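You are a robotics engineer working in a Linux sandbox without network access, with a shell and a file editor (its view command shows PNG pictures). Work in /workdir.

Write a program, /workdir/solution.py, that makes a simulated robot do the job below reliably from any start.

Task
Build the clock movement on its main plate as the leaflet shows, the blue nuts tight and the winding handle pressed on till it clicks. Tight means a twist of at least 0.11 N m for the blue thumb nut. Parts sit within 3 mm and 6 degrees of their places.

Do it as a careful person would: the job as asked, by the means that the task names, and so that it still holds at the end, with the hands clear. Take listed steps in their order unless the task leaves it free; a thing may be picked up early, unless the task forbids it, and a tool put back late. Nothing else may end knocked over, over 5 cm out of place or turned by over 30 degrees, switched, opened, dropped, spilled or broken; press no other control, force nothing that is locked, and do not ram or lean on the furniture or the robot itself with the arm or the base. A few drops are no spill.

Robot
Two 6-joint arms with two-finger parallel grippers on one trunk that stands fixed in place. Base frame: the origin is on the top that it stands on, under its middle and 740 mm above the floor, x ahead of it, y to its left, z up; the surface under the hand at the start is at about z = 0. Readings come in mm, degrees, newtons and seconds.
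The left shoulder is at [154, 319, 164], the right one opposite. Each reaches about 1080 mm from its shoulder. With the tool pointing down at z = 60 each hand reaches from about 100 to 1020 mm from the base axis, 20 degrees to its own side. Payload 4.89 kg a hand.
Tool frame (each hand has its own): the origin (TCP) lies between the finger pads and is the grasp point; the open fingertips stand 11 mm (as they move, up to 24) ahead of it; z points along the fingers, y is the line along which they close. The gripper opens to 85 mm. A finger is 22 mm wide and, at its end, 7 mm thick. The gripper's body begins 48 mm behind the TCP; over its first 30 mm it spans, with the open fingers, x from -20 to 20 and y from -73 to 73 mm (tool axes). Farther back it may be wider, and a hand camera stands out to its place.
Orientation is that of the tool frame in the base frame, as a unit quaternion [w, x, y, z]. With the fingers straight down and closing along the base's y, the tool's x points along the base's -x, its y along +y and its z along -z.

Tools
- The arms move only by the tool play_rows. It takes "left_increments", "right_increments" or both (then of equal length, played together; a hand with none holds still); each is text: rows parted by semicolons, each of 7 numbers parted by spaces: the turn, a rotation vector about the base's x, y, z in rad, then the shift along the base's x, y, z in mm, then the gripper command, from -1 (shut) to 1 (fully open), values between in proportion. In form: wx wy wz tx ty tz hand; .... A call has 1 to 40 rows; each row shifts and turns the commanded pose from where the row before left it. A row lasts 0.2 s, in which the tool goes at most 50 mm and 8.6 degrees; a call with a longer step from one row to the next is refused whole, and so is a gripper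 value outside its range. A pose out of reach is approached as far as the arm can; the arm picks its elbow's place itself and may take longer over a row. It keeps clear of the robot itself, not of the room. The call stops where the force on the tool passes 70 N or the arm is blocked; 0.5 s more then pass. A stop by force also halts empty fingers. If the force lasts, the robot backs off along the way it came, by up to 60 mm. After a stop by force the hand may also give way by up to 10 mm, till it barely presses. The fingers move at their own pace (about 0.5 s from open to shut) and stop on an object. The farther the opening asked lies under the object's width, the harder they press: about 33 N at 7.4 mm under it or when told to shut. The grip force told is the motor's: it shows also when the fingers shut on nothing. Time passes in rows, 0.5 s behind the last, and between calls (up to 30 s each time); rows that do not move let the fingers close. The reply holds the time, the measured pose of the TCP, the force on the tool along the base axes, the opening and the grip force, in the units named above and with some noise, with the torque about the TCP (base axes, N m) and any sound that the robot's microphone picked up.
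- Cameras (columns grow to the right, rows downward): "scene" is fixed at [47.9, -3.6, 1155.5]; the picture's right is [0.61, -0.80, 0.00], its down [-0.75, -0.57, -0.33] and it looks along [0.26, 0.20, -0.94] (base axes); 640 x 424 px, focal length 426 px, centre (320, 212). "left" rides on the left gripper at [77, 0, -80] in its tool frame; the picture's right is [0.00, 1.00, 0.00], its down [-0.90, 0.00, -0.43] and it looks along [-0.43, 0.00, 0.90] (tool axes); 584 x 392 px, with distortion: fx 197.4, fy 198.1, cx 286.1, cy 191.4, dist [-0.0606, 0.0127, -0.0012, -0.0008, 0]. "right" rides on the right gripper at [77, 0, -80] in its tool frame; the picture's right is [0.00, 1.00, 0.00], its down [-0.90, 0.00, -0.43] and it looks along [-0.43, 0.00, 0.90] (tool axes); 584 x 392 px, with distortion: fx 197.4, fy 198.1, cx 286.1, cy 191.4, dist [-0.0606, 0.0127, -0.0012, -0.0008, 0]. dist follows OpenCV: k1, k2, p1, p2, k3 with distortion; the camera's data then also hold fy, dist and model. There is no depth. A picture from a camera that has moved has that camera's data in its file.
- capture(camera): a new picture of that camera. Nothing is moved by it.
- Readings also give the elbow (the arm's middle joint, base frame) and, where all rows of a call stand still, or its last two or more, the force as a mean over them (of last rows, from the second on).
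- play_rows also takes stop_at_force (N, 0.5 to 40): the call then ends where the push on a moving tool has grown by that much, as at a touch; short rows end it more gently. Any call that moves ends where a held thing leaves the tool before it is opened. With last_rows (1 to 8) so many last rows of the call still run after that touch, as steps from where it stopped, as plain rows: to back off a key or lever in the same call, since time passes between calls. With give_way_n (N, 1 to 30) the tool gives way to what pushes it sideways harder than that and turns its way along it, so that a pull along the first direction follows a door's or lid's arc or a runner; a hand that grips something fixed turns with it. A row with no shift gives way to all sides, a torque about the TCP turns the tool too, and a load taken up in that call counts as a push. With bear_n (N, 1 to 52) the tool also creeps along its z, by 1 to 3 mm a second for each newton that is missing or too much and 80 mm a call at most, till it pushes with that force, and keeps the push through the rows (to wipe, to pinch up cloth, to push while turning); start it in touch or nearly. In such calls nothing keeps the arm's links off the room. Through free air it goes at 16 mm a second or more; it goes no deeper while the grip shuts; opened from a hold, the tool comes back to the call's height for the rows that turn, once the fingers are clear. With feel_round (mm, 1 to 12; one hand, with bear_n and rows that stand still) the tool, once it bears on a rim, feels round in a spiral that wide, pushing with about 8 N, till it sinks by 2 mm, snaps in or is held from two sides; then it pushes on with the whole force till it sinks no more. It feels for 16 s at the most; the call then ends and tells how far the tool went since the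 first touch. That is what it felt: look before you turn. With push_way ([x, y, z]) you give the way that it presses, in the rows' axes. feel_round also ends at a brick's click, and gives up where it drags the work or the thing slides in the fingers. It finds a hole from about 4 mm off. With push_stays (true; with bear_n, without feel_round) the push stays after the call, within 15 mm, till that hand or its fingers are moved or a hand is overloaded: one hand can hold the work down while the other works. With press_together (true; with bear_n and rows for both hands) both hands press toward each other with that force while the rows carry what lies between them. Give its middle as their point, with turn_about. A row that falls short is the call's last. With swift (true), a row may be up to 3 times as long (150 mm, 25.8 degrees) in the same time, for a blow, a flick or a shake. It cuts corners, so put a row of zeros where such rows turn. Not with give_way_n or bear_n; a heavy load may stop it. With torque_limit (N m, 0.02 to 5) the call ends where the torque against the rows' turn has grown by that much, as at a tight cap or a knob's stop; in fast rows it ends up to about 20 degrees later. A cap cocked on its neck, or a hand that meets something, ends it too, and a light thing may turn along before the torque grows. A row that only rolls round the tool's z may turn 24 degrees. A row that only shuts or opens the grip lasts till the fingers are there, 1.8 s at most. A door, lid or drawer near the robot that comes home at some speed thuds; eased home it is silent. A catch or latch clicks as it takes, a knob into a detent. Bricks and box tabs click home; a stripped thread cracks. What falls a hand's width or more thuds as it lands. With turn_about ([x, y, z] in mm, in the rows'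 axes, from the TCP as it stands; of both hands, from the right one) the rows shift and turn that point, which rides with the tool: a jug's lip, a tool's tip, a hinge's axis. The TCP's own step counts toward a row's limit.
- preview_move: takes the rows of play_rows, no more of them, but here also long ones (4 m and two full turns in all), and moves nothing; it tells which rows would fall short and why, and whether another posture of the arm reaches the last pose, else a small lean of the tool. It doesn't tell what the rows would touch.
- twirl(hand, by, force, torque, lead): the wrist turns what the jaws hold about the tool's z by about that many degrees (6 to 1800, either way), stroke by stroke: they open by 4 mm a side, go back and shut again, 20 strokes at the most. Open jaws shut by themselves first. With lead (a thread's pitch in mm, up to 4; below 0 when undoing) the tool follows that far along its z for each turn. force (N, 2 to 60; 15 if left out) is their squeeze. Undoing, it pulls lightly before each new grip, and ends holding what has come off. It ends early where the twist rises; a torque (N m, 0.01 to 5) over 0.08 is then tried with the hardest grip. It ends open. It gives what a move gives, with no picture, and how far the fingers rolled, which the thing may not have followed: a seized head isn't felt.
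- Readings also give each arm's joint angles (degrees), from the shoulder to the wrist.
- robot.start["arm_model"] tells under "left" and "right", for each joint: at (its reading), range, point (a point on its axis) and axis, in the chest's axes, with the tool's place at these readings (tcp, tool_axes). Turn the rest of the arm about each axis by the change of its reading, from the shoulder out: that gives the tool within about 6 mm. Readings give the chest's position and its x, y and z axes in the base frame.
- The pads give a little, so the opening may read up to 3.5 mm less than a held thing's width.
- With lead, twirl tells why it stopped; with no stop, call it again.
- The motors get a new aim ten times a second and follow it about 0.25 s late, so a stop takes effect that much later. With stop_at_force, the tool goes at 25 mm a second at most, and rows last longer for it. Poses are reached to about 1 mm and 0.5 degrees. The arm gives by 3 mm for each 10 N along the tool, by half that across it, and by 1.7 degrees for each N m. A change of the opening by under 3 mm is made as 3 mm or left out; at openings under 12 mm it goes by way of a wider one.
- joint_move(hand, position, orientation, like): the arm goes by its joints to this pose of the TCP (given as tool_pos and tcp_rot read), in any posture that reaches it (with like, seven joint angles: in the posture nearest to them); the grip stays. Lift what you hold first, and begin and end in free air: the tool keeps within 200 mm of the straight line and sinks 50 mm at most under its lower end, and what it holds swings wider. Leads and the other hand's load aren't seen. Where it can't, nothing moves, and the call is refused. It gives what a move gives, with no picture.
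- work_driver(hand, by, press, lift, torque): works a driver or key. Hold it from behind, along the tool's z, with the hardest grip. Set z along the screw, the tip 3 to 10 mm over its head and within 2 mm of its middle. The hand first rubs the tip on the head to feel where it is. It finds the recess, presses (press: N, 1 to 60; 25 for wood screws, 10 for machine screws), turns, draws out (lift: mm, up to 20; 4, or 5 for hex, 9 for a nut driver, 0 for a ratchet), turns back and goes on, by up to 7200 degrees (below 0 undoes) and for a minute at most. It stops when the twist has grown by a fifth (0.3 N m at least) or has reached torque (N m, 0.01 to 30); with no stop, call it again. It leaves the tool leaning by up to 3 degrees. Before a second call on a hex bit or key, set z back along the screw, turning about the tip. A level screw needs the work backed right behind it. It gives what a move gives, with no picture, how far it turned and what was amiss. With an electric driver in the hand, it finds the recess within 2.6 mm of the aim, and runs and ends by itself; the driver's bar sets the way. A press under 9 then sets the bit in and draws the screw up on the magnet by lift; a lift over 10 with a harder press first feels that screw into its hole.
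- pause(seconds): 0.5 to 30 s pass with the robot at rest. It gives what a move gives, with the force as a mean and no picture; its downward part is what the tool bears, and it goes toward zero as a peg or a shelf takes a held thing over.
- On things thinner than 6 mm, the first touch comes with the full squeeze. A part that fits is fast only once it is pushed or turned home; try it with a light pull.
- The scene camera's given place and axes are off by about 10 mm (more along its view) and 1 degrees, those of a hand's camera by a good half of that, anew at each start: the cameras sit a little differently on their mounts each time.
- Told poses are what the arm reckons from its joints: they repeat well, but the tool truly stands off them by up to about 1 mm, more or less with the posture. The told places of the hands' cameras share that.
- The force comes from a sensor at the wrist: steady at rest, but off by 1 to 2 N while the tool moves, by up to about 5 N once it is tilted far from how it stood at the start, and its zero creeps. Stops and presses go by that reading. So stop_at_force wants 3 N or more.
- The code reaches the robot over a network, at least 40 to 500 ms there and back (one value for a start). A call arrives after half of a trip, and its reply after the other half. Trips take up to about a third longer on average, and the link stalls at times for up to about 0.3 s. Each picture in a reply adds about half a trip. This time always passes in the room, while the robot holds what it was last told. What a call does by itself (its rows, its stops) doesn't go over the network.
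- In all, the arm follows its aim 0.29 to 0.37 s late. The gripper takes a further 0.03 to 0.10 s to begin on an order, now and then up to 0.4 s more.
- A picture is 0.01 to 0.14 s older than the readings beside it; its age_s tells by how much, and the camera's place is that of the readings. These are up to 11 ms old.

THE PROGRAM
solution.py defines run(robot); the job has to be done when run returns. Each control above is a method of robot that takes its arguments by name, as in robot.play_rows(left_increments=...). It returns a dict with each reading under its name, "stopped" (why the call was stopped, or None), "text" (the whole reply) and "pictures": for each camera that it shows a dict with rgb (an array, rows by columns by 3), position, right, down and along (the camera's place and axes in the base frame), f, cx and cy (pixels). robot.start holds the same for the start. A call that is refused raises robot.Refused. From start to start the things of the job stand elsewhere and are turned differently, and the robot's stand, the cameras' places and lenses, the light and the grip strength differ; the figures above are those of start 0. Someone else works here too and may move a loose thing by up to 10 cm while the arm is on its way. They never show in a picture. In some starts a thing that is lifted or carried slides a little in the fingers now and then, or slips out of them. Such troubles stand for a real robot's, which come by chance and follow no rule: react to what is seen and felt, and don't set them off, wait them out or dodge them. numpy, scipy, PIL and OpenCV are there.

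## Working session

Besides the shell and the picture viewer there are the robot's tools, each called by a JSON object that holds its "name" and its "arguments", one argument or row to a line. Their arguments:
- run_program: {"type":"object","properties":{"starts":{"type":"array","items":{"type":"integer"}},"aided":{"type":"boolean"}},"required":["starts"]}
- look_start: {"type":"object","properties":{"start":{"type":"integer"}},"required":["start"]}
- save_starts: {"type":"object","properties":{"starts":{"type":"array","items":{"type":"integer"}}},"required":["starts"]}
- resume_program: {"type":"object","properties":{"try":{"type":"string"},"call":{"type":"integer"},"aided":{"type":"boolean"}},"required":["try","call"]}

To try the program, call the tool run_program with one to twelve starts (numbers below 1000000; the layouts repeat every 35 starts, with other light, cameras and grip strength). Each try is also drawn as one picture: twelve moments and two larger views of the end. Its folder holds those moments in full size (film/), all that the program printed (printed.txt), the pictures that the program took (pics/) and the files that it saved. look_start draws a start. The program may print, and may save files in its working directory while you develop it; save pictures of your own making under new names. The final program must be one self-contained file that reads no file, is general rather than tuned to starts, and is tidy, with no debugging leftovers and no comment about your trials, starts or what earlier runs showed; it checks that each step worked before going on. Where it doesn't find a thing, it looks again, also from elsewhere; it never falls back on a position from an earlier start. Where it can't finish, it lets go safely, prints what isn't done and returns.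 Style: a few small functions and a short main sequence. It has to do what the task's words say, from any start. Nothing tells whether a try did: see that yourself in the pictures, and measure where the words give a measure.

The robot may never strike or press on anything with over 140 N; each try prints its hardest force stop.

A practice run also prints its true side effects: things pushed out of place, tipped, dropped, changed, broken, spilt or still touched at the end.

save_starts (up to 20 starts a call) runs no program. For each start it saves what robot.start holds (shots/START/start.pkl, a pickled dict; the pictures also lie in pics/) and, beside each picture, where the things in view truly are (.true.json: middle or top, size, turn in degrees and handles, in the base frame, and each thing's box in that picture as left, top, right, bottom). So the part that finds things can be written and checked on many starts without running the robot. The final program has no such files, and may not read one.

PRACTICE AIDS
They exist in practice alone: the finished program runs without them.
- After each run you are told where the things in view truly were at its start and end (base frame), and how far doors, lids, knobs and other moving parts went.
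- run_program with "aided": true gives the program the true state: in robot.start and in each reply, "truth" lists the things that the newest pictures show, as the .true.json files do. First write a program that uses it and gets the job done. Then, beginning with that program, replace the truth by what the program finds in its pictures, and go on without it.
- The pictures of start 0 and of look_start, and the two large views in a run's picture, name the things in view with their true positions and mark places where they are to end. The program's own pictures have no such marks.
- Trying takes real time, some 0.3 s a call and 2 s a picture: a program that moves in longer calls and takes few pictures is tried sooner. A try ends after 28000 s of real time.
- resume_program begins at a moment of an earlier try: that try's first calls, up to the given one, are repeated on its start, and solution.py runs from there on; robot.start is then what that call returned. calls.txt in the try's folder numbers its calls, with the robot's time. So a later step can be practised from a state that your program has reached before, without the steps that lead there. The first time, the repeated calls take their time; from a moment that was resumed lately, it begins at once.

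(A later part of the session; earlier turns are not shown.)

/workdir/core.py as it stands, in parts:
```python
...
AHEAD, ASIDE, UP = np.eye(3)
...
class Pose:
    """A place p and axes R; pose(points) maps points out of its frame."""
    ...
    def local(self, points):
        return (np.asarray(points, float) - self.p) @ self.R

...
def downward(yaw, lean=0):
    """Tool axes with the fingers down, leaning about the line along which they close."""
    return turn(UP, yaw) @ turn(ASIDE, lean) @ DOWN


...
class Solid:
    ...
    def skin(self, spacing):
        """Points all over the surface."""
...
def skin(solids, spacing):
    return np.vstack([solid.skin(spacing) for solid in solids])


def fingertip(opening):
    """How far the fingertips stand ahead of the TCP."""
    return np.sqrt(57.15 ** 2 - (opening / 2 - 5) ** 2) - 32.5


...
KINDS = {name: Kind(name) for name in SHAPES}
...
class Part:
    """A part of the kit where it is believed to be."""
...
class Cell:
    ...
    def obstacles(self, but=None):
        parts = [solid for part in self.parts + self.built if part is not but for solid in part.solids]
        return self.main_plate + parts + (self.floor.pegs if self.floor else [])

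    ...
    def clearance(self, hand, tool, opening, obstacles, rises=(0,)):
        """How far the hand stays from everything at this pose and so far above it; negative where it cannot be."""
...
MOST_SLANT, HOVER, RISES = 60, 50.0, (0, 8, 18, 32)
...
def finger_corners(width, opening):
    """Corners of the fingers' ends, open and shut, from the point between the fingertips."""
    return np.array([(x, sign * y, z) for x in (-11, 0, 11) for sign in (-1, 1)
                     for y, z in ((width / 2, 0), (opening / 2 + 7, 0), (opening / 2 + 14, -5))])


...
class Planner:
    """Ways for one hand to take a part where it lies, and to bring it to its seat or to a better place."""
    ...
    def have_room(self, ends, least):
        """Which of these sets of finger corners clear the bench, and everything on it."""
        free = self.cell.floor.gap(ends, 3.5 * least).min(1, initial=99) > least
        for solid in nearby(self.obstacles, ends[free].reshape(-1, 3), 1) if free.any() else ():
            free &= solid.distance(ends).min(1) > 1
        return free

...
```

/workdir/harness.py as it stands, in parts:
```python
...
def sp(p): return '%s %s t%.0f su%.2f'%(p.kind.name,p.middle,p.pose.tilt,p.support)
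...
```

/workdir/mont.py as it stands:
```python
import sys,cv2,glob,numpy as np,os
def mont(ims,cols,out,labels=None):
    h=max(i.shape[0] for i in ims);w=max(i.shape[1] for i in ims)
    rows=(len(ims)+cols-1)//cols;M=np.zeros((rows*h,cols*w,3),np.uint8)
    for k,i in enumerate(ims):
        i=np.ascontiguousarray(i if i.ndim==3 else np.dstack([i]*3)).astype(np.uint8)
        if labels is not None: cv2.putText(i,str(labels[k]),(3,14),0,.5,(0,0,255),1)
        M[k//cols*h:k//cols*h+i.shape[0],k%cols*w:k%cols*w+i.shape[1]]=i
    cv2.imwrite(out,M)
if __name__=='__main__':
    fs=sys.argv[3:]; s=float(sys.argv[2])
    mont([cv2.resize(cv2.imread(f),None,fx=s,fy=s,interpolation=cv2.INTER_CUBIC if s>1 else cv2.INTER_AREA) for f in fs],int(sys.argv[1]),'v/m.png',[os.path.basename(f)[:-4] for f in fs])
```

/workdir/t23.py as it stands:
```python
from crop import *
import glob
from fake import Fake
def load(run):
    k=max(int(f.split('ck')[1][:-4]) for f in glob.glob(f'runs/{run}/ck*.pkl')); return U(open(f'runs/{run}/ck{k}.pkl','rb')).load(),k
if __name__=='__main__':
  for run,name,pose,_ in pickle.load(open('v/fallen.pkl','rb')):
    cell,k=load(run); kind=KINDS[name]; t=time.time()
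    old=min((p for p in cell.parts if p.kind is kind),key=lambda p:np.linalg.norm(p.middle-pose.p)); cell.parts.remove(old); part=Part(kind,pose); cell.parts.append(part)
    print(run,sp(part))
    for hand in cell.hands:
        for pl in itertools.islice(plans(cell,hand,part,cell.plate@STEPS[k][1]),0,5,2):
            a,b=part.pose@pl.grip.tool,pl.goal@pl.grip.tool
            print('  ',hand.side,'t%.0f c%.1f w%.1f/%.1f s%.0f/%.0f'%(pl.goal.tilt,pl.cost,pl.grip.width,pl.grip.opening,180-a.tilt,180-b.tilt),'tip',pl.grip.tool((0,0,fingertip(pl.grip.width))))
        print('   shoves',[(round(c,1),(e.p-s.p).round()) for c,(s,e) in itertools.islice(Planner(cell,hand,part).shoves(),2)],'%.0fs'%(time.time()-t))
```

```bash
cd /workdir; cat src/37_search.py
```

```text
# ---------------------------------------------------------------- finding the parts

TILE, SLIDE, FAR = 24, 10, 220.0


def sphere(count):
    """Directions spread evenly, from the top down."""
    z, a = 1 - (2 * np.arange(count) + 1) / count, 2.39996 * np.arange(count)
    return np.c_[np.sqrt(1 - z * z) * np.cos(a), np.sqrt(1 - z * z) * np.sin(a), z]


class Kind:
    """A kind of part: its shape, the ways it may lie, and small pictures of it from any side."""

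    def __init__(self, name):
        self.name, self.shape = name, SHAPES[name]
        self.skin = skin(self.shape, 2.5)
        self.is_flat, self.is_round = name in HOLES, name not in (*HOLES, "fork", "handle")
        self.middle = (self.skin.min(0) + self.skin.max(0)) / 2
        self.radius = np.linalg.norm(self.skin - self.middle, axis=1).max()
        self.step = 2 * self.radius / TILE
        self.colours = sorted({solid.colour for solid in self.shape})
        most = 0 if self.is_flat else 95 if name == "pillar" else 180
        axes = [UP] + [axis for axis in sphere(130 if self.is_round else 80) if 12 < angle(axis, UP) < most]
        axes += [-UP] * self.is_flat
        spins = [0] if self.is_round else range(0, 180 if name == "handle" else 360, 8 if self.is_flat else 30)
        self.ways = np.array([swing(UP, axis) @ turn(UP, spin) for axis in axes for spin in spins])
        self.heights = -((self.skin - self.middle) @ self.ways[:, 2].T).min(0)

    @functools.cache
    def tile(self, key):
        """How much of each cell each colour covers, with the part's z and x axes along these in the camera's axes."""
        axes = frame(key[:3], key[3:] or (0.3, 0.91, 0.1))
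        u, v = np.meshgrid(*[(np.arange(2 * TILE) - TILE + 0.5) * self.step / 2] * 2)
        colours = paint(self.shape, self.middle - FAR * axes[2], np.dstack([u, v, 0 * u + FAR]) @ axes)
        return np.uint8([(colours == colour).reshape(TILE, 2, TILE, 2).sum((1, 3)) for colour in self.colours]).ravel()

    def tiles(self, camera, ways):
        seen = camera.T @ ways
        keys = seen[..., 2] if self.is_round else np.c_[seen[..., 2], seen[..., 0]]
        keys = np.round(keys * (7 if self.is_round or self.is_flat else 3)).astype(int)
        return np.float32([self.tile(tuple(key)) for key in keys.tolist()]) / 4


KINDS = {name: Kind(name) for name in SHAPES}


def paint(solids, eye, rays, screens=()):
    """The colour that each ray meets first."""
    nearest, colours = np.min([solid.entry(eye, rays) for solid in screens], axis=0, initial=np.inf), NOTHING
    for solid in solids:
        depth = solid.entry(eye, rays)
        nearest, colours = np.minimum(nearest, depth), np.where(depth < nearest, solid.colour, colours)
    return colours


def window(view, centre, count, step, screens=()):
    """A camera turned to the centre, a square of points that faces it there, and the evidence at these."""
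    camera = Pose(view.pose.p, frame(centre - view.pose.p, UP))
    u, v = np.meshgrid(*[(np.arange(count) - count / 2 + 0.5) * step] * 2)
    points = centre + np.dstack([u, v]) @ camera.R[:, :2].T
    evidence = sample(view.evidence, view.project(points)) / np.float32(100)
    for solid in screens:
        hidden = solid.entry(camera.p, points - camera.p) < 1
        evidence[hidden] = np.maximum(evidence[hidden], 0)
    return camera, points, np.dstack([evidence, 0.8 * np.maximum(evidence[..., STEEL], 0)])


def best_views(views, point, screens, count=6):
    """The nearest views, from different places, in which nothing hides the point."""
    chosen = []
    for view in sorted(views, key=lambda view: np.linalg.norm(view.pose.p - point)):
        eye = view.pose.p
        if (len(chosen) < count and view.pose.local(point)[2] > 30 and view.holds(view.project(point), 12)
                and all(np.linalg.norm(eye - other.pose.p) > 25 for other in chosen)
                and all(solid.entry(eye, point - eye, 1) > 1 for solid in (*view.own_hand, *screens))):
            chosen.append(view)
    return chosen


def guesses(kind, place, floors, views, screens):
    """Poses near the place in which the kind's colours agree with the views, each with its score, best first."""
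    shifts = np.array(list(itertools.product(range(-6, 7), range(-6, 7)))) * kind.step
    middles = np.array([(*(place[:2] + shift), floor) for shift in shifts for floor in floors], np.float32)
    middles = middles + np.float32(kind.heights[:, None, None] * UP)
    centre, total = np.r_[place[:2], np.mean(floors) + kind.heights.mean()], 0
    for view in views:
        camera, _, evidence = window(view, centre, 2 * (TILE + 2 * SLIDE), kind.step / 2, screens)
        evidence = cv2.resize(evidence, None, fx=0.5, fy=0.5, interpolation=cv2.INTER_AREA)[..., kind.colours]
        cuts = np.lib.stride_tricks.sliding_window_view(evidence, (TILE, TILE), (0, 1))
        scores = kind.tiles(camera.R, kind.ways) @ cuts.reshape((2 * SLIDE + 1) ** 2, -1).T
        seen = np.float32(middles - camera.p) @ np.float32(camera.R)
        cells = seen[..., :2] / seen[..., 2:] * np.linalg.norm(centre - camera.p) / kind.step
        cells = np.clip(cells + SLIDE + 0.5, 0, 2 * SLIDE).astype(int)
        total = total + np.take_along_axis(scores, cells[..., 1] * (2 * SLIDE + 1) + cells[..., 0], 1)
    scores, spots = total.max(1) * kind.step ** 2 / len(views), total.argmax(1)
    for i in np.argsort(-scores):
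        pose = Pose(middles[i, spots[i]] - kind.ways[i] @ kind.middle, kind.ways[i])
        if all(solid.distance(pose(kind.skin[::7])).min() > -4 for solid in screens):
            yield scores[i], pose


class Part:
    """A part of the kit where it is believed to be."""

    def __init__(self, kind, pose):
        self.kind, self.pose = kind, pose
        self.score = self.purity = self.support = 0.0
        self.views, self.screens = [], []

    @property
    def solids(self):
        return placed(self.kind.shape, self.pose)

    @property
    def middle(self):
        return self.pose(self.kind.middle)

    @property
    def bottom(self):
        return self.pose(self.kind.skin)[:, 2].min()

    def judge(self, views, screens):
        """Notes the evidence that the part accounts for, in all and per area, and how well its edges agree."""
        kind, solids, score, area = self.kind, self.solids, 0.0, 50
        for view in views:
            camera, points, evidence = window(view, self.middle, 64, kind.radius / 30)
            colours = paint(solids, camera.p, points - camera.p, screens)
            found = np.take_along_axis(evidence, colours[..., None], 2)[colours != NOTHING]
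            score, area = score + found.sum(), area + np.count_nonzero(found)
        self.score, self.purity = score * (kind.radius / 30) ** 2 / len(views), score / area
        self.support = edge_support(kind.shape, self.pose, views, screens)
        self.views, self.screens = views, screens
        return self

    def is_plain(self):
        """Whether it stands so clearly that no better fit need be sought."""
        return self.is_upright and self.support > {"fork": 1, "barrel": 0.62}.get(self.kind.name, 0.53)

    def is_in_movement(self):
        return self.bottom > PLATE_TOP - 3

    def is_fallen_in(self):
        return self.is_in_movement() and not self.is_upright

    def is_mounted(self):
        """Whether it clearly stands on the movement. Only edges count there, as polished parts mirror each other."""
        return self.is_in_movement() and not 1 < self.pose.tilt < 174 and self.support > 0.47

    def is_real(self, least):
        colour = min(self.purity / 0.4, self.score / 70)
        return self.is_mounted() or self.support > least and colour > (0.6 if self.is_plain() else 1)

    @property
    def merit(self):
        likely = 1.15 if self.is_upright else 1 if self.pose.tilt < 125 else 0.8
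        return self.score * self.support * likely * np.interp(self.bottom, (-5, -2), (0.5, 1))

    @property
    def is_upright(self):
        return self.pose.tilt < 1

    def fit(self, views, screens, reaches=(4, 3, 2, 1.5, 1.5)):
        """Lays the part on the views' edges, and stands it upright where that fits as well."""
        kind = self.kind
        shape, pose = placed(kind.shape, Pose(-kind.middle)), Pose(self.middle, self.pose.R)
        pose = fit_edges(shape, pose, views, (6, 6, 4, 0.25, 0.25, 0.25), reaches, screens)
        if kind.name == "pillar" and pose.tilt > 90:
            pose = pose @ Pose(R=DOWN)
        if pose.tilt < (3 if kind.is_flat else 130 / kind.radius):
            level = Pose(pose.p, swing(pose.axis, UP) @ pose.R)
            level = fit_edges(shape, level, views, (3, 3, 3, 1e-5, 1e-5, 0.2), (2, 1.5), screens)
            if edge_support(shape, level, views, screens) > edge_support(shape, pose, views, screens) - 0.04:
                pose = level
        self.pose = pose @ Pose(-kind.middle)
        return self.judge(views, screens)

    def polished(self):
        """The best fit among those that start from small changes of this one."""
        best, kind, pivot = self, self.kind, Pose(self.kind.skin.mean(0))
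        for size, first, spins in ((14, 0, (30, 120)), (7, 30, (8, 120))):
            ways, start = [heading(first + a) for a in range(0, 360, 60)], best.pose @ pivot
            if kind.is_flat:
                start = Pose(start.p, frame(np.copysign(UP, start.axis), start.R[:, 0]))
                changes = [Pose(size / 2 * way, turn(UP, sign * size / 4)) for way in ways for sign in (-1, 1)]
            else:
                changes = [Pose(R=turn(way, size)) for way in ways]
                changes += [Pose(R=turn(UP, sign * spin)) for spin in spins for sign in (-1, 1) if not kind.is_round]
            fits = [Part(kind, start @ change @ pivot.inverse()).fit(self.views, self.screens, (6, 4, 3, 2, 1.5, 1.5))
                    for change in changes]
            best = max([best] + fits, key=lambda part: part.support * part.merit)
        return best

    def right_way_up(self):
        """A standing nut looks much the same either way up, but only one way does it rest on what is under it."""
        def likelihood(part):
            off = np.abs(part.bottom - np.array([0, BOARD_TOP, PLATE_TOP, BRIDGE_TOP])).min()
            return part.support - 0.03 * min(off, 4) + 0.1 * (part.pose.tilt > 90)

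        if self.kind.name != "nut" or abs(self.pose.axis[2]) < 0.95:
            return self
        flipped = self.pose @ Pose((0, 0, 17.3), DOWN)
        return max(self, Part(self.kind, flipped).fit(self.views, self.screens), key=likelihood)


def distinct(kind, scored, count):
    """The first of the guesses that differ clearly in their turn, and the first upright one."""
    chosen, columns = [], slice(2 if kind.is_round else 0, 3)
    for score, pose in scored:
        if len(chosen) < count and all((pose.R * other.R)[:, columns].sum(0).min() < 0.8 for _, other in chosen):
            chosen.append((score, pose))
        elif pose.axis[2] == 1 and all(other.axis[2] < 1 for _, other in chosen):
            chosen.insert(1, (score, pose))
    return chosen


def identify(kinds, place, views, screens):
    """A list with the part of one of these kinds that the views most likely show near the place, if any."""
    floors = (PLATE_TOP,) if screens and distance(screens, np.r_[place[:2], 24]) < 0 else (0, 7)
    options = {kind: distinct(kind, guesses(kind, place, (*floors, 18) if kind.is_flat else floors, views, screens),
                              30 if kind.name == "nut" else 6) for kind in kinds}
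    firsts = sorted(((score, kind, pose) for kind in kinds for score, pose in options[kind][:2] if score > 40),
                    key=lambda trial: -trial[0])
    parts = [Part(kind, pose).fit(views, screens) for score, kind, pose in firsts[:4] if score > 0.5 * firsts[0][0]]
    best = max(parts, key=lambda part: part.merit, default=None)
    if best and best.support > 0.22 and not (best.is_upright and best.support > 0.52):
        parts += [Part(best.kind, pose).fit(views, screens) for _, pose in options[best.kind][1:]]
        best = max(parts, key=lambda part: part.merit).fit(views, screens)
        best = best.polished() if best.score > 400 and best.support < 0.48 else best
    return [best] if best else []


def peaks(image, size, least):
    return np.nonzero((image == ndimage.maximum_filter(image, size)) & (image > least))


def hot_spots(views, grid):
    """Places over the grid of floor points where the views agree on something unexplained, strongest first."""
    total, count = np.zeros((2, 4, *grid.shape[:2]), np.float32)
    for view in views:
        strongest = np.float32(view.evidence.max(-1))
        heat, known = (cv2.GaussianBlur(image, (0, 0), 2.5)
                       for image in (np.maximum(strongest, 0) / 230, np.float32(strongest != 0)))
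        for level, height in enumerate((6, 16, 27, 38)):
            points = grid + height * UP
            pixels, weight = view.project(points), np.exp(-np.sum((points - view.pose.p) ** 2, -1) / 300 ** 2)
            total[level] += weight * sample(heat, pixels)
            count[level] += weight * sample(known, pixels)
    heat = total / (count + 0.25)
    top = heat.max(0)
    rows, columns = peaks(top, 7, 0.2)
    spots = grid[rows, columns] + np.take((6, 16, 27, 38), heat.argmax(0)[rows, columns])[:, None] * UP
    return list(spots[np.argsort(-top[rows, columns])])


def discover(wanted, views, grid, screens, hunches=()):
    """Those of the wanted kinds (a list with repeats) that the views show over the grid or near the hunches."""
    wanted, found = list(wanted), []

    def around(point):
        return best_views(views, point, screens), [solid for solid in screens if solid.distance(point) < 80]

    for least in (0.48, 0.36):
        candidates = [Part(part.kind, part.pose).fit(*around(part.middle)) for part in hunches
                      if part.kind in wanted and around(part.middle)[0]]
        for spot in hot_spots(views, grid)[:10 + 2 * len(wanted)] if wanted else ():
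            sure = [solid for part in candidates if part.is_mounted() or min(part.support, part.purity) > 0.5
                    for solid in part.solids]
            if len(around(spot)[0]) > 1 and not (sure and distance(sure, spot) < 12):
                candidates += identify(set(wanted), spot, *around(spot))
        for part in sorted(candidates, key=lambda part: (-part.support * part.is_mounted(), -part.merit)):
            is_new = all(distance(other.solids, part.pose(part.kind.skin[::5])).mean() > 4 for other in found)
            if part.kind in wanted and is_new and part.judge(part.views, part.screens).is_real(least):
                wanted.remove(part.kind)
                found.append((part if part.is_plain() else part.polished()).right_way_up())
                for view in views:
                    view.explain(found[-1].solids)
    return found


def nearness(view, points, reach):
    """A weight for a 2-D array of points that fades with distance, and is nil where the view does not show them."""
    pixels = view.project(points)
    shown = view.holds(pixels) & (sample(view.finger_mask, pixels) == 0)
    return shown * np.exp(-np.sum((points - view.pose.p) ** 2, -1) / reach ** 2)


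def spot_leaflet(plate, views):
    """The pose of the leaflet's foot, where the bench beyond the plate gives way to paper, which is bluer."""
    x, y = np.meshgrid(np.arange(-360, 361, 4), np.arange(205, 281, 1.5))
    found = []
    for yaw in np.arange(-4, 4.1, 0.5):
        ground = plate @ Pose(R=turn(UP, yaw))
        points = ground(np.dstack([x, y, 0 * x]))
        total, seen = 0, 1e-9
        for view in views:
            colours, weight = sample(view.rgb, view.project(points)) + 4.0, nearness(view, points, 120)
            total, seen = total + weight * np.minimum(colours[..., 2] / colours[..., 1], 1), seen + weight
        merit = cv2.filter2D(total / seen, -1, np.outer(np.repeat((-1.0, 1.0), 4), np.ones(105)))
        best = np.unravel_index(merit.argmax(), merit.shape)
        found.append((merit[best], ground @ Pose((x[best], y[best] - 1, 0))))
    return max(found, key=lambda item: item[0])[1]


def peg_marks(views, grid, screens=()):
    """How strongly the views show a small dark thing on each point of the grid."""
    marks, seen, points = 0, 0.05, grid + 14 * UP
    for view in views:
        pixels = view.project(points)
        weight = nearness(view, points, 200) * (sample(np.uint8(view.silhouette(screens, 1)), pixels) == 0)
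        marks, seen = marks + weight * np.sqrt(sample(view.dark_marks(), pixels)), seen + weight
    return marks / seen


class Floor:
    """The bench round the plate: the boards on it, their pegs, and how much bare room there is round each place."""

    def __init__(self, plate, views):
        self.corner = Pose(plate((-420, -305, 0)) * (1, 1, 0), frame(UP, plate.R[:, 0]))
        x, y = np.meshgrid(np.arange(0, 1045, 3), np.arange(0, 735, 3))
        self.grid = self.corner(np.dstack([x, y, 0 * x]))
        mat, wood, seen = np.zeros((3, *x.shape))
        for view in views:
            plan, weight = ground_plan(view, self.grid + 4 * UP), nearness(view, self.grid + 4 * UP, 200)
            mat, wood, seen = mat + weight * (plan == MAT), wood + weight * (plan == WOOD), seen + weight
        on_mat = (x < 870) & (y < 527) & (np.abs(plate.local(self.grid)[..., :2]) > (115, 74)).any(-1)
        self.boards = self.oblongs(on_mat & (wood > mat))
        marks = peg_marks(views, self.grid)
        self.pegs = [drum(6, 0, 19, at=peg[:2]) for peg in self.grid[peaks(marks, 9, 0.3)] if self.inside(peg) > 12]
        bare = on_mat & (mat + wood > 0.6 * seen + 0.01) & (marks < 0.27) & (np.abs(self.inside(self.grid)) > 3)
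        self.room = 3 * ndimage.distance_transform_edt(np.pad(bare, 1))[1:-1, 1:-1]

    def note_pegs(self, views, place, screens):
        """Notes the pegs that close views show round the place; from afar, a part beside them can hide them."""
        shape, grid = [drum(5, BOARD_TOP, 19, WOOD)], self.around(place, 45)
        for peg in grid[peaks(peg_marks(views, grid, screens), 5, 0.38)]:
            pose = fit_edges(shape, Pose(peg), views, (2, 2, 1e-3, 1e-5, 1e-5, 1e-5), (3, 2, 1.5), screens)
            is_apart = self.inside(pose.p) > 12 and gap(pose((0, 0, 12))[None], screens) > 2
            if is_apart and edge_support(shape, pose, views, screens) > 0.43:
                self.pegs = [peg for peg in self.pegs if peg.distance(pose.p) > 4] + [drum(5.5, 0, 19, at=pose.p[:2])]

    def oblongs(self, mask):
        """A block for each large patch of the mask."""
        mask, disc = np.uint8(ndimage.binary_fill_holes(mask)), cv2.getStructuringElement(cv2.MORPH_ELLIPSE, (13, 13))
        patches, count = ndimage.label(cv2.morphologyEx(mask, cv2.MORPH_OPEN, disc))
        blocks = []
        for k in range(count):
            points = self.grid[mask & cv2.dilate(np.uint8(patches == k + 1), np.ones((7, 7))) > 0]
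            spans = {yaw: np.percentile(points @ turn(UP, yaw), (2, 98), axis=0) for yaw in np.arange(0, 90, 0.5)}
            yaw = min(spans, key=lambda yaw: np.prod((spans[yaw][1] - spans[yaw][0])[:2]))
            x, y, _ = (spans[yaw].mean(0) + (spans[yaw] - spans[yaw].mean(0)) / 0.96).T
            blocks.append(block(x, y, (-100, BOARD_TOP)).moved(Pose(R=turn(UP, yaw))))
        return blocks

    def inside(self, points):
        """How far the points lie inside a board's outline; negative outside."""
        return -np.min([board.distance(points * (1, 1, 0) - 46 * UP) for board in self.boards], axis=0, initial=99)

    def gap(self, points, margin):
        """How high the points are over the bench or a board, which counts as wider by the margin."""
        return points[..., 2] - np.interp(self.inside(points) + margin, (-1, 1), (0, BOARD_TOP))

    def around(self, centre, reach):
        column, row = np.int32(self.corner.local(centre)[:2] / 3)
        rows, columns = (np.unique(np.clip(np.arange(k - reach // 3, k + reach // 3), 0, n - 1))
                         for k, n in zip((row, column), self.room.shape))
        return self.grid[np.ix_(rows, columns)]
```

```bash
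cd /workdir; export OMP_NUM_THREADS=1 OPENBLAS_NUM_THREADS=1; cat crop.py | head -40; cat > t25.py <<'E'
from t23 import *
for run,name,pose,_ in pickle.load(open('v/fallen.pkl','rb')):
    if name!='pillar': continue
    cell,k=load(run); kind=KINDS[name]
    old=min((p for p in cell.parts if p.kind is kind),key=lambda p:np.linalg.norm(p.middle-pose.p)); cell.parts.remove(old); part=Part(kind,pose); cell.parts.append(part)
    print(sp(part), 'plate local', cell.plate.local(part.middle), cell.plate.R.T@part.pose.axis)
    pts=part.pose(kind.skin[::3]); z=pts[:,2]
    first=pts[z>z.max()-1].mean(0)-2*UP
    print('first',cell.plate.local(first))
    obs=cell.obstacles(but=part)
    for hand in cell.hands:
      P=Planner(cell,hand,part)
      for yaw in range(0,360,30):
        ax=downward(yaw); tool=Pose(first+fingertip(0)*UP,ax)
        print(hand.side,yaw,P.have_room(first[None,None]+finger_corners(0,0)@ax.T,0.2),round(cell.clearance(hand,tool,0,obs,RISES),1))
E
python3 t25.py; ls runs/044_start4 runs/044_start4/film | head -40
```

```text
"""crop.py run call x y z [half] -> crops of the stock record's views round the point"""
import sys; sys.path.insert(0,'/workdir')
from harness import *
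def stock(run,call):
    return next(r for r in records(f'runs/{run}/rec.pkl') if r['tag']=='stock' and r['call']==call)
def crops(views,p,mm=60,size=300,solids=None):
    out=[]
    for v in views:
        c=v.project(np.array(p,float)); h=mm*v.focal[0]/v.pose.local(p)[2]; s=size/2/h
        im=cv2.warpAffine(v.rgb,np.array([[s,0,size/2-s*c[0]],[0,s,size/2-s*c[1]]]),(size,size),flags=cv2.INTER_CUBIC)
        if solids:
            for q in visible_edges(v,solids)[1]: cv2.circle(im,tuple(np.int32((q-c)*s+size/2)),1,(255,0,255),-1)
        out.append(im[...,::-1])
    return out
def sheet(rows,f='v/m.png'):
    n=max(map(len,rows)); cv2.imwrite(f,np.vstack([np.hstack(r+[0*r[0]]*(n-len(r))) for r in rows]))
if __name__=='__main__':
    rows=[]
    for run,call,p in (('044_start2',506,(306,76,65)),('044_start4',519,(247,-291,32)),('044_start7',707,(296,109,67)),('044_start12',240,(269,-20,45)),('044_start14',405,(293,69,61))):
        r=stock(run,call); rows.append(crops(r['views'],p,size=280)); print([(t['name'],t['centre'],t.get('tilt')) for t in r['truth'] if np.linalg.norm(np.subtract(t['centre'],p))<6])
    sheet(rows)
pillar [ 247.  -290.3   32.5] t90 su0.00 plate local [-39.3 -45.5  32.5] [-1.  0.  0.]
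first [-39.3 -44.9  36.1]
left 0 [ True] -5.3
left 30 [ True] -5.3
left 60 [False] -1.0
left 90 [False] -4.9
left 120 [ True] -1.0
left 150 [False] -5.3
left 180 [ True] -5.3
left 210 [ True] -5.3
left 240 [False] -1.0
left 270 [False] -4.9
left 300 [ True] -3.4
left 330 [False] -5.3
right 0 [ True] -5.3
right 30 [ True] -5.3
right 60 [False] -1.0
right 90 [False] -4.9
right 120 [ True] -3.4
right 150 [False] -5.3
right 180 [ True] -1.0
right 210 [ True] -5.3
right 240 [False] -1.0
right 270 [False] -4.9
right 300 [ True] -3.4
right 330 [False] -5.3
runs/044_start4:
calls.txt
ck0.pkl
ck1.pkl
ck10.pkl
ck2.pkl
ck3.pkl
ck4.pkl
ck5.pkl
ck6.pkl
ck7.pkl
ck8.pkl
ck9.pkl
film
film.png
log.txt
pics
printed.txt
rec.pkl
solution.py

runs/044_start4/film:
00_0s.png
01_66s.png
02_123s.png
03_182s.png
04_318s.png
05_495s.png
06_768s.png
07_1000s.png
08_1238s.png
09_1449s.png
10_1801s.png
11_2202s.png
```

{"name": "run_program", "arguments": {
  "starts": [321,329,333,342,350]
}}

```text
start 321: the program ran to its end; ended at 2392 s after 982 calls; force stops 0; side effects: none; picture: runs/046_start321/film.png
truly, at the start (base frame, mm): mainspring barrel middle [260.0, 247.0, 29.0], turned -90.0 degrees; centre wheel middle [292.0, 144.0, 29.0], turned 59.0 degrees; third wheel middle [199.0, 22.0, 16.0], turned -128.0 degrees; fourth wheel middle [435.0, 308.0, 21.0], turned -177.0 degrees; escape wheel middle [460.0, 182.0, 29.0], turned 18.0 degrees; pallet fork middle [513.0, 286.0, 21.0], turned 101.0 degrees; balance wheel middle [135.0, 85.0, 21.0], turned -70.0 degrees; ratchet wheel middle [179.0, 320.0, 6.0], turned -1.0 degrees; barrel bridge middle [371.0, -261.0, 20.0], turned -85.0 degrees; train bridge middle [208.0, -296.0, 20.0], turned -85.0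 degrees; brass pillar middle [465.0, 109.0, 13.0], turned -41.0 degrees; brass pillar middle [296.0, 79.0, 28.0], turned 13.0 degrees; brass pillar middle [174.0, -124.0, 22.0], turned -139.0 degrees; brass pillar middle [382.0, -2.0, 22.0], turned 110.0 degrees; blue thumb nut middle [485.0, -80.0, 15.0], turned -18.0 degrees; blue thumb nut middle [420.0, -61.0, 15.0], turned 147.0 degrees
truly, at the end (base frame, mm): mainspring barrel middle [284.0, 28.0, 49.0], turned -110.0 degrees; centre wheel middle [304.0, 0.0, 49.0], turned 89.0 degrees; third wheel middle [286.0, -25.0, 49.0], turned 1.0 degrees; fourth wheel middle [310.0, -40.0, 49.0], turned -118.0 degrees; escape wheel middle [315.0, -64.0, 49.0], turned 52.0 degrees; pallet fork middle [292.0, -80.0, 49.0], turned 35.0 degrees; balance wheel middle [272.0, -93.0, 49.0], turned -115.0 degrees; ratchet wheel middle [284.0, 28.0, 80.0], turned -66.0 degrees; barrel bridge middle [297.0, 28.0, 72.0], turned -90.0 degrees; train bridge middle [280.0, -68.0, 72.0], turned -90.0 degrees; brass pillar middle [342.0, 6.0, 48.0], turned -2.0 degrees; brass pillar middle [251.0, 56.0, 48.0], turned -95.0 degrees; brass pillar middle [247.0, -20.0, 48.0], turned 123.0 degrees; blue thumb nut middle [247.0, -20.0, 81.0], turned 26.0 degrees; blue thumb nut middle [342.0, 6.0, 81.0], turned -122.0 degrees; blue thumb nut middle [251.0, 56.0, 81.0], turned -121.0 degrees
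Trying again: the grip on the nut missed.
The movement is built.

start 329: the program ran to its end; ended at 2033 s after 905 calls; force stops 0; side effects: none; picture: runs/046_start329/film.png
truly, at the start (base frame, mm): mainspring barrel middle [59.0, 104.0, 21.0], turned 82.0 degrees; third wheel middle [440.0, 407.0, 21.0], turned 171.0 degrees; fourth wheel middle [288.0, 180.0, 27.0], turned 58.0 degrees; escape wheel middle [261.0, 316.0, 29.0], turned 161.0 degrees; pallet fork middle [464.0, 287.0, 29.0], turned 123.0 degrees; balance wheel middle [331.0, 246.0, 29.0], turned 33.0 degrees; ratchet wheel middle [399.0, 231.0, 14.0], turned -19.0 degrees; barrel bridge middle [445.0, -164.0, 20.0], turned -92.0 degrees; train bridge middle [279.0, -179.0, 20.0], turned -92.0 degrees; brass pillar middle [355.0, -58.0, 22.0], turned -117.0 degrees; brass pillar middle [397.0, 82.0, 30.0], turned 54.0 degrees; brass pillar middle [525.0, 376.0, 22.0], turned 103.0 degrees; brass pillar middle [462.0, 195.0, 22.0], turned 147.0 degrees; blue thumb nut middle [354.0, 181.0, 13.0], turned -42.0 degrees; blue thumb nut middle [104.0, -55.0, 7.0], turned 32.0 degrees; blue thumb nut middle [524.0, 293.0, 7.0], turned -7.0 degrees
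truly, at the end (base frame, mm): mainspring barrel middle [284.0, 128.0, 49.0], turned 114.0 degrees; centre wheel middle [304.0, 100.0, 49.0], turned -55.0 degrees; third wheel middle [286.0, 74.0, 49.0], turned 171.0 degrees; fourth wheel middle [310.0, 60.0, 49.0], turned -44.0 degrees; escape wheel middle [314.0, 36.0, 49.0], turned -174.0 degrees; pallet fork middle [291.0, 20.0, 49.0], turned 35.0 degrees; balance wheel middle [273.0, 7.0, 49.0], turned -12.0 degrees; ratchet wheel middle [284.0, 128.0, 80.0], turned 23.0 degrees; barrel bridge middle [296.0, 129.0, 72.0], turned -90.0 degrees; train bridge middle [280.0, 31.0, 72.0], turned -90.0 degrees; brass pillar middle [251.0, 156.0, 48.0], turned -42.0 degrees; brass pillar middle [342.0, 106.0, 48.0], turned 69.0 degrees; brass pillar middle [247.0, 80.0, 48.0], turned 112.0 degrees; blue thumb nut middle [251.0, 156.0, 81.0], turned -100.0 degrees; blue thumb nut middle [302.0, -17.0, 81.0], turned 30.0 degrees; blue thumb nut middle [247.0, 80.0, 81.0], turned -155.0 degrees
Trying again: the lift was cut short: stopped in row 4 (right hand): the held thing left the tool; the commanded pose is now the measured one.
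The movement is built.

start 333: the program ran to its end; ended at 2415 s after 931 calls; force stops 0; side effects: none; picture: runs/046_start333/film.png
truly, at the start (base frame, mm): mainspring barrel middle [262.0, 403.0, 28.0], turned 167.0 degrees; centre wheel middle [264.0, 292.0, 29.0], turned 77.0 degrees; fourth wheel middle [355.0, 358.0, 29.0], turned -94.0 degrees; escape wheel middle [418.0, 407.0, 21.0], turned -143.0 degrees; pallet fork middle [413.0, 343.0, 29.0], turned -29.0 degrees; balance wheel middle [509.0, 375.0, 21.0], turned -111.0 degrees; barrel bridge middle [381.0, -201.0, 20.0], turned -90.0 degrees; brass pillar middle [255.0, 174.0, 28.0], turned -113.0 degrees; brass pillar middle [362.0, 146.0, 28.0], turned 164.0 degrees; brass pillar middle [436.0, -35.0, 30.0], turned 23.0 degrees; brass pillar middle [350.0, 192.0, 22.0], turned -6.0 degrees; blue thumb nut middle [525.0, 446.0, 7.0], turned -2.0 degrees; blue thumb nut middle [486.0, 159.0, 15.0], turned 97.0 degrees; blue thumb nut middle [448.0, 144.0, 15.0], turned -139.0 degrees; blue thumb nut middle [508.0, 44.0, 8.0], turned 46.0 degrees; pump plunger middle [455.0, 500.0, 53.0], turned -90.0 degrees
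truly, at the end (base frame, mm): mainspring barrel middle [284.0, 128.0, 49.0], turned 126.0 degrees; centre wheel middle [304.0, 100.0, 49.0], turned 109.0 degrees; third wheel middle [286.0, 74.0, 49.0], turned 38.0 degrees; fourth wheel middle [310.0, 60.0, 49.0], turned -37.0 degrees; escape wheel middle [315.0, 36.0, 49.0], turned 97.0 degrees; pallet fork middle [291.0, 20.0, 49.0], turned 35.0 degrees; balance wheel middle [272.0, 6.0, 49.0], turned -113.0 degrees; ratchet wheel middle [284.0, 128.0, 80.0], turned -53.0 degrees; barrel bridge middle [296.0, 129.0, 72.0], turned -90.0 degrees; train bridge middle [280.0, 31.0, 72.0], turned -90.0 degrees; brass pillar middle [342.0, 106.0, 48.0], turned -39.0 degrees; brass pillar middle [251.0, 156.0, 48.0], turned 81.0 degrees; brass pillar middle [302.0, -17.0, 48.0], turned 10.0 degrees; brass pillar middle [247.0, 80.0, 48.0], turned 6.0 degrees; blue thumb nut middle [247.0, 80.0, 81.0], turned -105.0 degrees; blue thumb nut middle [342.0, 106.0, 81.0], turned 123.0 degrees
The movement is built.

start 342: the program ran to its end; ended at 2414 s after 1035 calls; force stops 0; side effects: none; picture: runs/046_start342/film.png
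truly, at the start (base frame, mm): mainspring barrel middle [109.0, 253.0, 21.0], turned -5.0 degrees; centre wheel middle [129.0, 57.0, 21.0], turned -18.0 degrees; third wheel middle [385.0, 272.0, 29.0], turned 129.0 degrees; fourth wheel middle [258.0, 258.0, 29.0], turned 148.0 degrees; escape wheel middle [272.0, 202.0, 21.0], turned -125.0 degrees; pallet fork middle [276.0, 313.0, 29.0], turned 85.0 degrees; balance wheel middle [483.0, 248.0, 29.0], turned -40.0 degrees; ratchet wheel middle [280.0, 376.0, 14.0], turned -67.0 degrees; barrel bridge middle [418.0, -180.0, 20.0], turned -99.0 degrees; train bridge middle [250.0, -177.0, 20.0], turned -99.0 degrees; brass pillar middle [359.0, 206.0, 11.0], turned -150.0 degrees; brass pillar middle [150.0, 167.0, 22.0], turned -145.0 degrees; brass pillar middle [478.0, 170.0, 30.0], turned 7.0 degrees; brass pillar middle [535.0, -169.0, 22.0], turned 88.0 degrees; blue thumb nut middle [508.0, -44.0, 9.0], turned 149.0 degrees; blue thumb nut middle [534.0, 422.0, 7.0], turned -112.0 degrees
truly, at the end (base frame, mm): mainspring barrel middle [284.0, 128.0, 49.0], turned -9.0 degrees; centre wheel middle [304.0, 100.0, 49.0], turned 20.0 degrees; third wheel middle [286.0, 74.0, 49.0], turned -144.0 degrees; fourth wheel middle [310.0, 60.0, 49.0], turned -153.0 degrees; escape wheel middle [315.0, 36.0, 49.0], turned -104.0 degrees; pallet fork middle [291.0, 19.0, 49.0], turned 35.0 degrees; balance wheel middle [273.0, 6.0, 49.0], turned -65.0 degrees; ratchet wheel middle [284.0, 128.0, 80.0], turned -66.0 degrees; barrel bridge middle [297.0, 129.0, 72.0], turned -90.0 degrees; train bridge middle [280.0, 31.0, 72.0], turned -90.0 degrees; brass pillar middle [302.0, -17.0, 48.0], turned 126.0 degrees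; brass pillar middle [251.0, 156.0, 48.0], turned -130.0 degrees; brass pillar middle [342.0, 106.0, 48.0], turned 8.0 degrees; brass pillar middle [247.0, 80.0, 48.0], turned 71.0 degrees; blue thumb nut middle [302.0, -17.0, 81.0], turned 69.0 degrees; blue thumb nut middle [247.0, 80.0, 81.0], turned 173.0 degrees
Trying again: the way was cut short: stopped in row 8 (right hand): the held thing left the tool; the commanded pose is now the measured one.
Trying again: the grip on the third missed.
Trying again: the way was cut short: stopped in row 12 (right hand): the held thing left the tool; the commanded pose is now the measured one.
The movement is built.

start 350: the program ran to its end; ended at 2632 s after 1261 calls; force stops 0; side effects: none; picture: runs/046_start350/film.png
truly, at the start (base frame, mm): mainspring barrel middle [126.0, 311.0, 21.0], turned -10.0 degrees; centre wheel middle [308.0, 314.0, 29.0], turned -37.0 degrees; third wheel middle [201.0, -23.0, 16.0], turned 137.0 degrees; fourth wheel middle [226.0, 394.0, 29.0], turned 165.0 degrees; escape wheel middle [341.0, 412.0, 21.0], turned 172.0 degrees; pallet fork middle [479.0, 290.0, 29.0], turned -92.0 degrees; balance wheel middle [402.0, 258.0, 29.0], turned -90.0 degrees; ratchet wheel middle [501.0, 347.0, 11.0], turned -103.0 degrees; barrel bridge middle [389.0, -183.0, 20.0], turned -82.0 degrees; train bridge middle [228.0, -228.0, 20.0], turned -82.0 degrees; brass pillar middle [310.0, -74.0, 22.0], turned 165.0 degrees; brass pillar middle [521.0, -36.0, 15.0], turned -40.0 degrees; brass pillar middle [372.0, 183.0, 22.0], turned 127.0 degrees; brass pillar middle [374.0, 107.0, 10.0], turned 65.0 degrees; blue thumb nut middle [386.0, 60.0, 7.0],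 turned 46.0 degrees; blue thumb nut middle [461.0, 27.0, 15.0], turned -76.0 degrees
truly, at the end (base frame, mm): mainspring barrel middle [284.0, 128.0, 49.0], turned 4.0 degrees; centre wheel middle [304.0, 100.0, 49.0], turned -15.0 degrees; third wheel middle [286.0, 74.0, 49.0], turned -30.0 degrees; fourth wheel middle [310.0, 60.0, 49.0], turned -124.0 degrees; pallet fork middle [291.0, 20.0, 49.0], turned 35.0 degrees; balance wheel middle [273.0, 7.0, 49.0], turned -137.0 degrees; ratchet wheel middle [284.0, 128.0, 80.0], turned -157.0 degrees; barrel bridge middle [297.0, 128.0, 72.0], turned -90.0 degrees; train bridge middle [280.0, 32.0, 72.0], turned -90.0 degrees; brass pillar middle [251.0, 156.0, 48.0], turned -162.0 degrees; brass pillar middle [342.0, 106.0, 48.0], turned 127.0 degrees; brass pillar middle [247.0, 80.0, 48.0], turned -141.0 degrees; blue thumb nut middle [251.0, 156.0, 81.0], turned 38.0 degrees; blue thumb nut middle [247.0, 80.0, 81.0], turned -139.0 degrees; blue thumb nut middle [342.0, 106.0, 81.0], turned 144.0 degrees; blue thumb nut middle [302.0, -17.0, 81.0], turned 74.0 degrees
Trying again: the fork is not where it was thought to be.
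Trying again: the lift was cut short: stopped in row 4 (right hand): the held thing left the tool; the commanded pose is now the measured one.
Trying again: the lift was cut short: stopped in row 5 (right hand): the held thing left the tool; the commanded pose is now the measured one.
Trying again: the lift was cut short: stopped in row 5 (left hand): the held thing left the tool; the commanded pose is now the measured one.
The movement is built.
```

```bash
cd /workdir; cat last.py; python3 last.py 046
```

```text
"""last.py RUN -> v/m.png: the last close picture of each start"""
import sys,glob,os,cv2
from mont import mont
ims=[];L=[]
for d in sorted(glob.glob(f'runs/{sys.argv[1]}_*')):
    f=max(glob.glob(d+'/pics/*.png'),key=lambda f:int(os.path.basename(f).split('_')[0]))
    ims.append(cv2.resize(cv2.imread(f)[20:300,130:450],None,fx=1.2,fy=1.2,interpolation=cv2.INTER_CUBIC)); L.append(d[10:])
mont(ims,4,'v/m.png',L)
```

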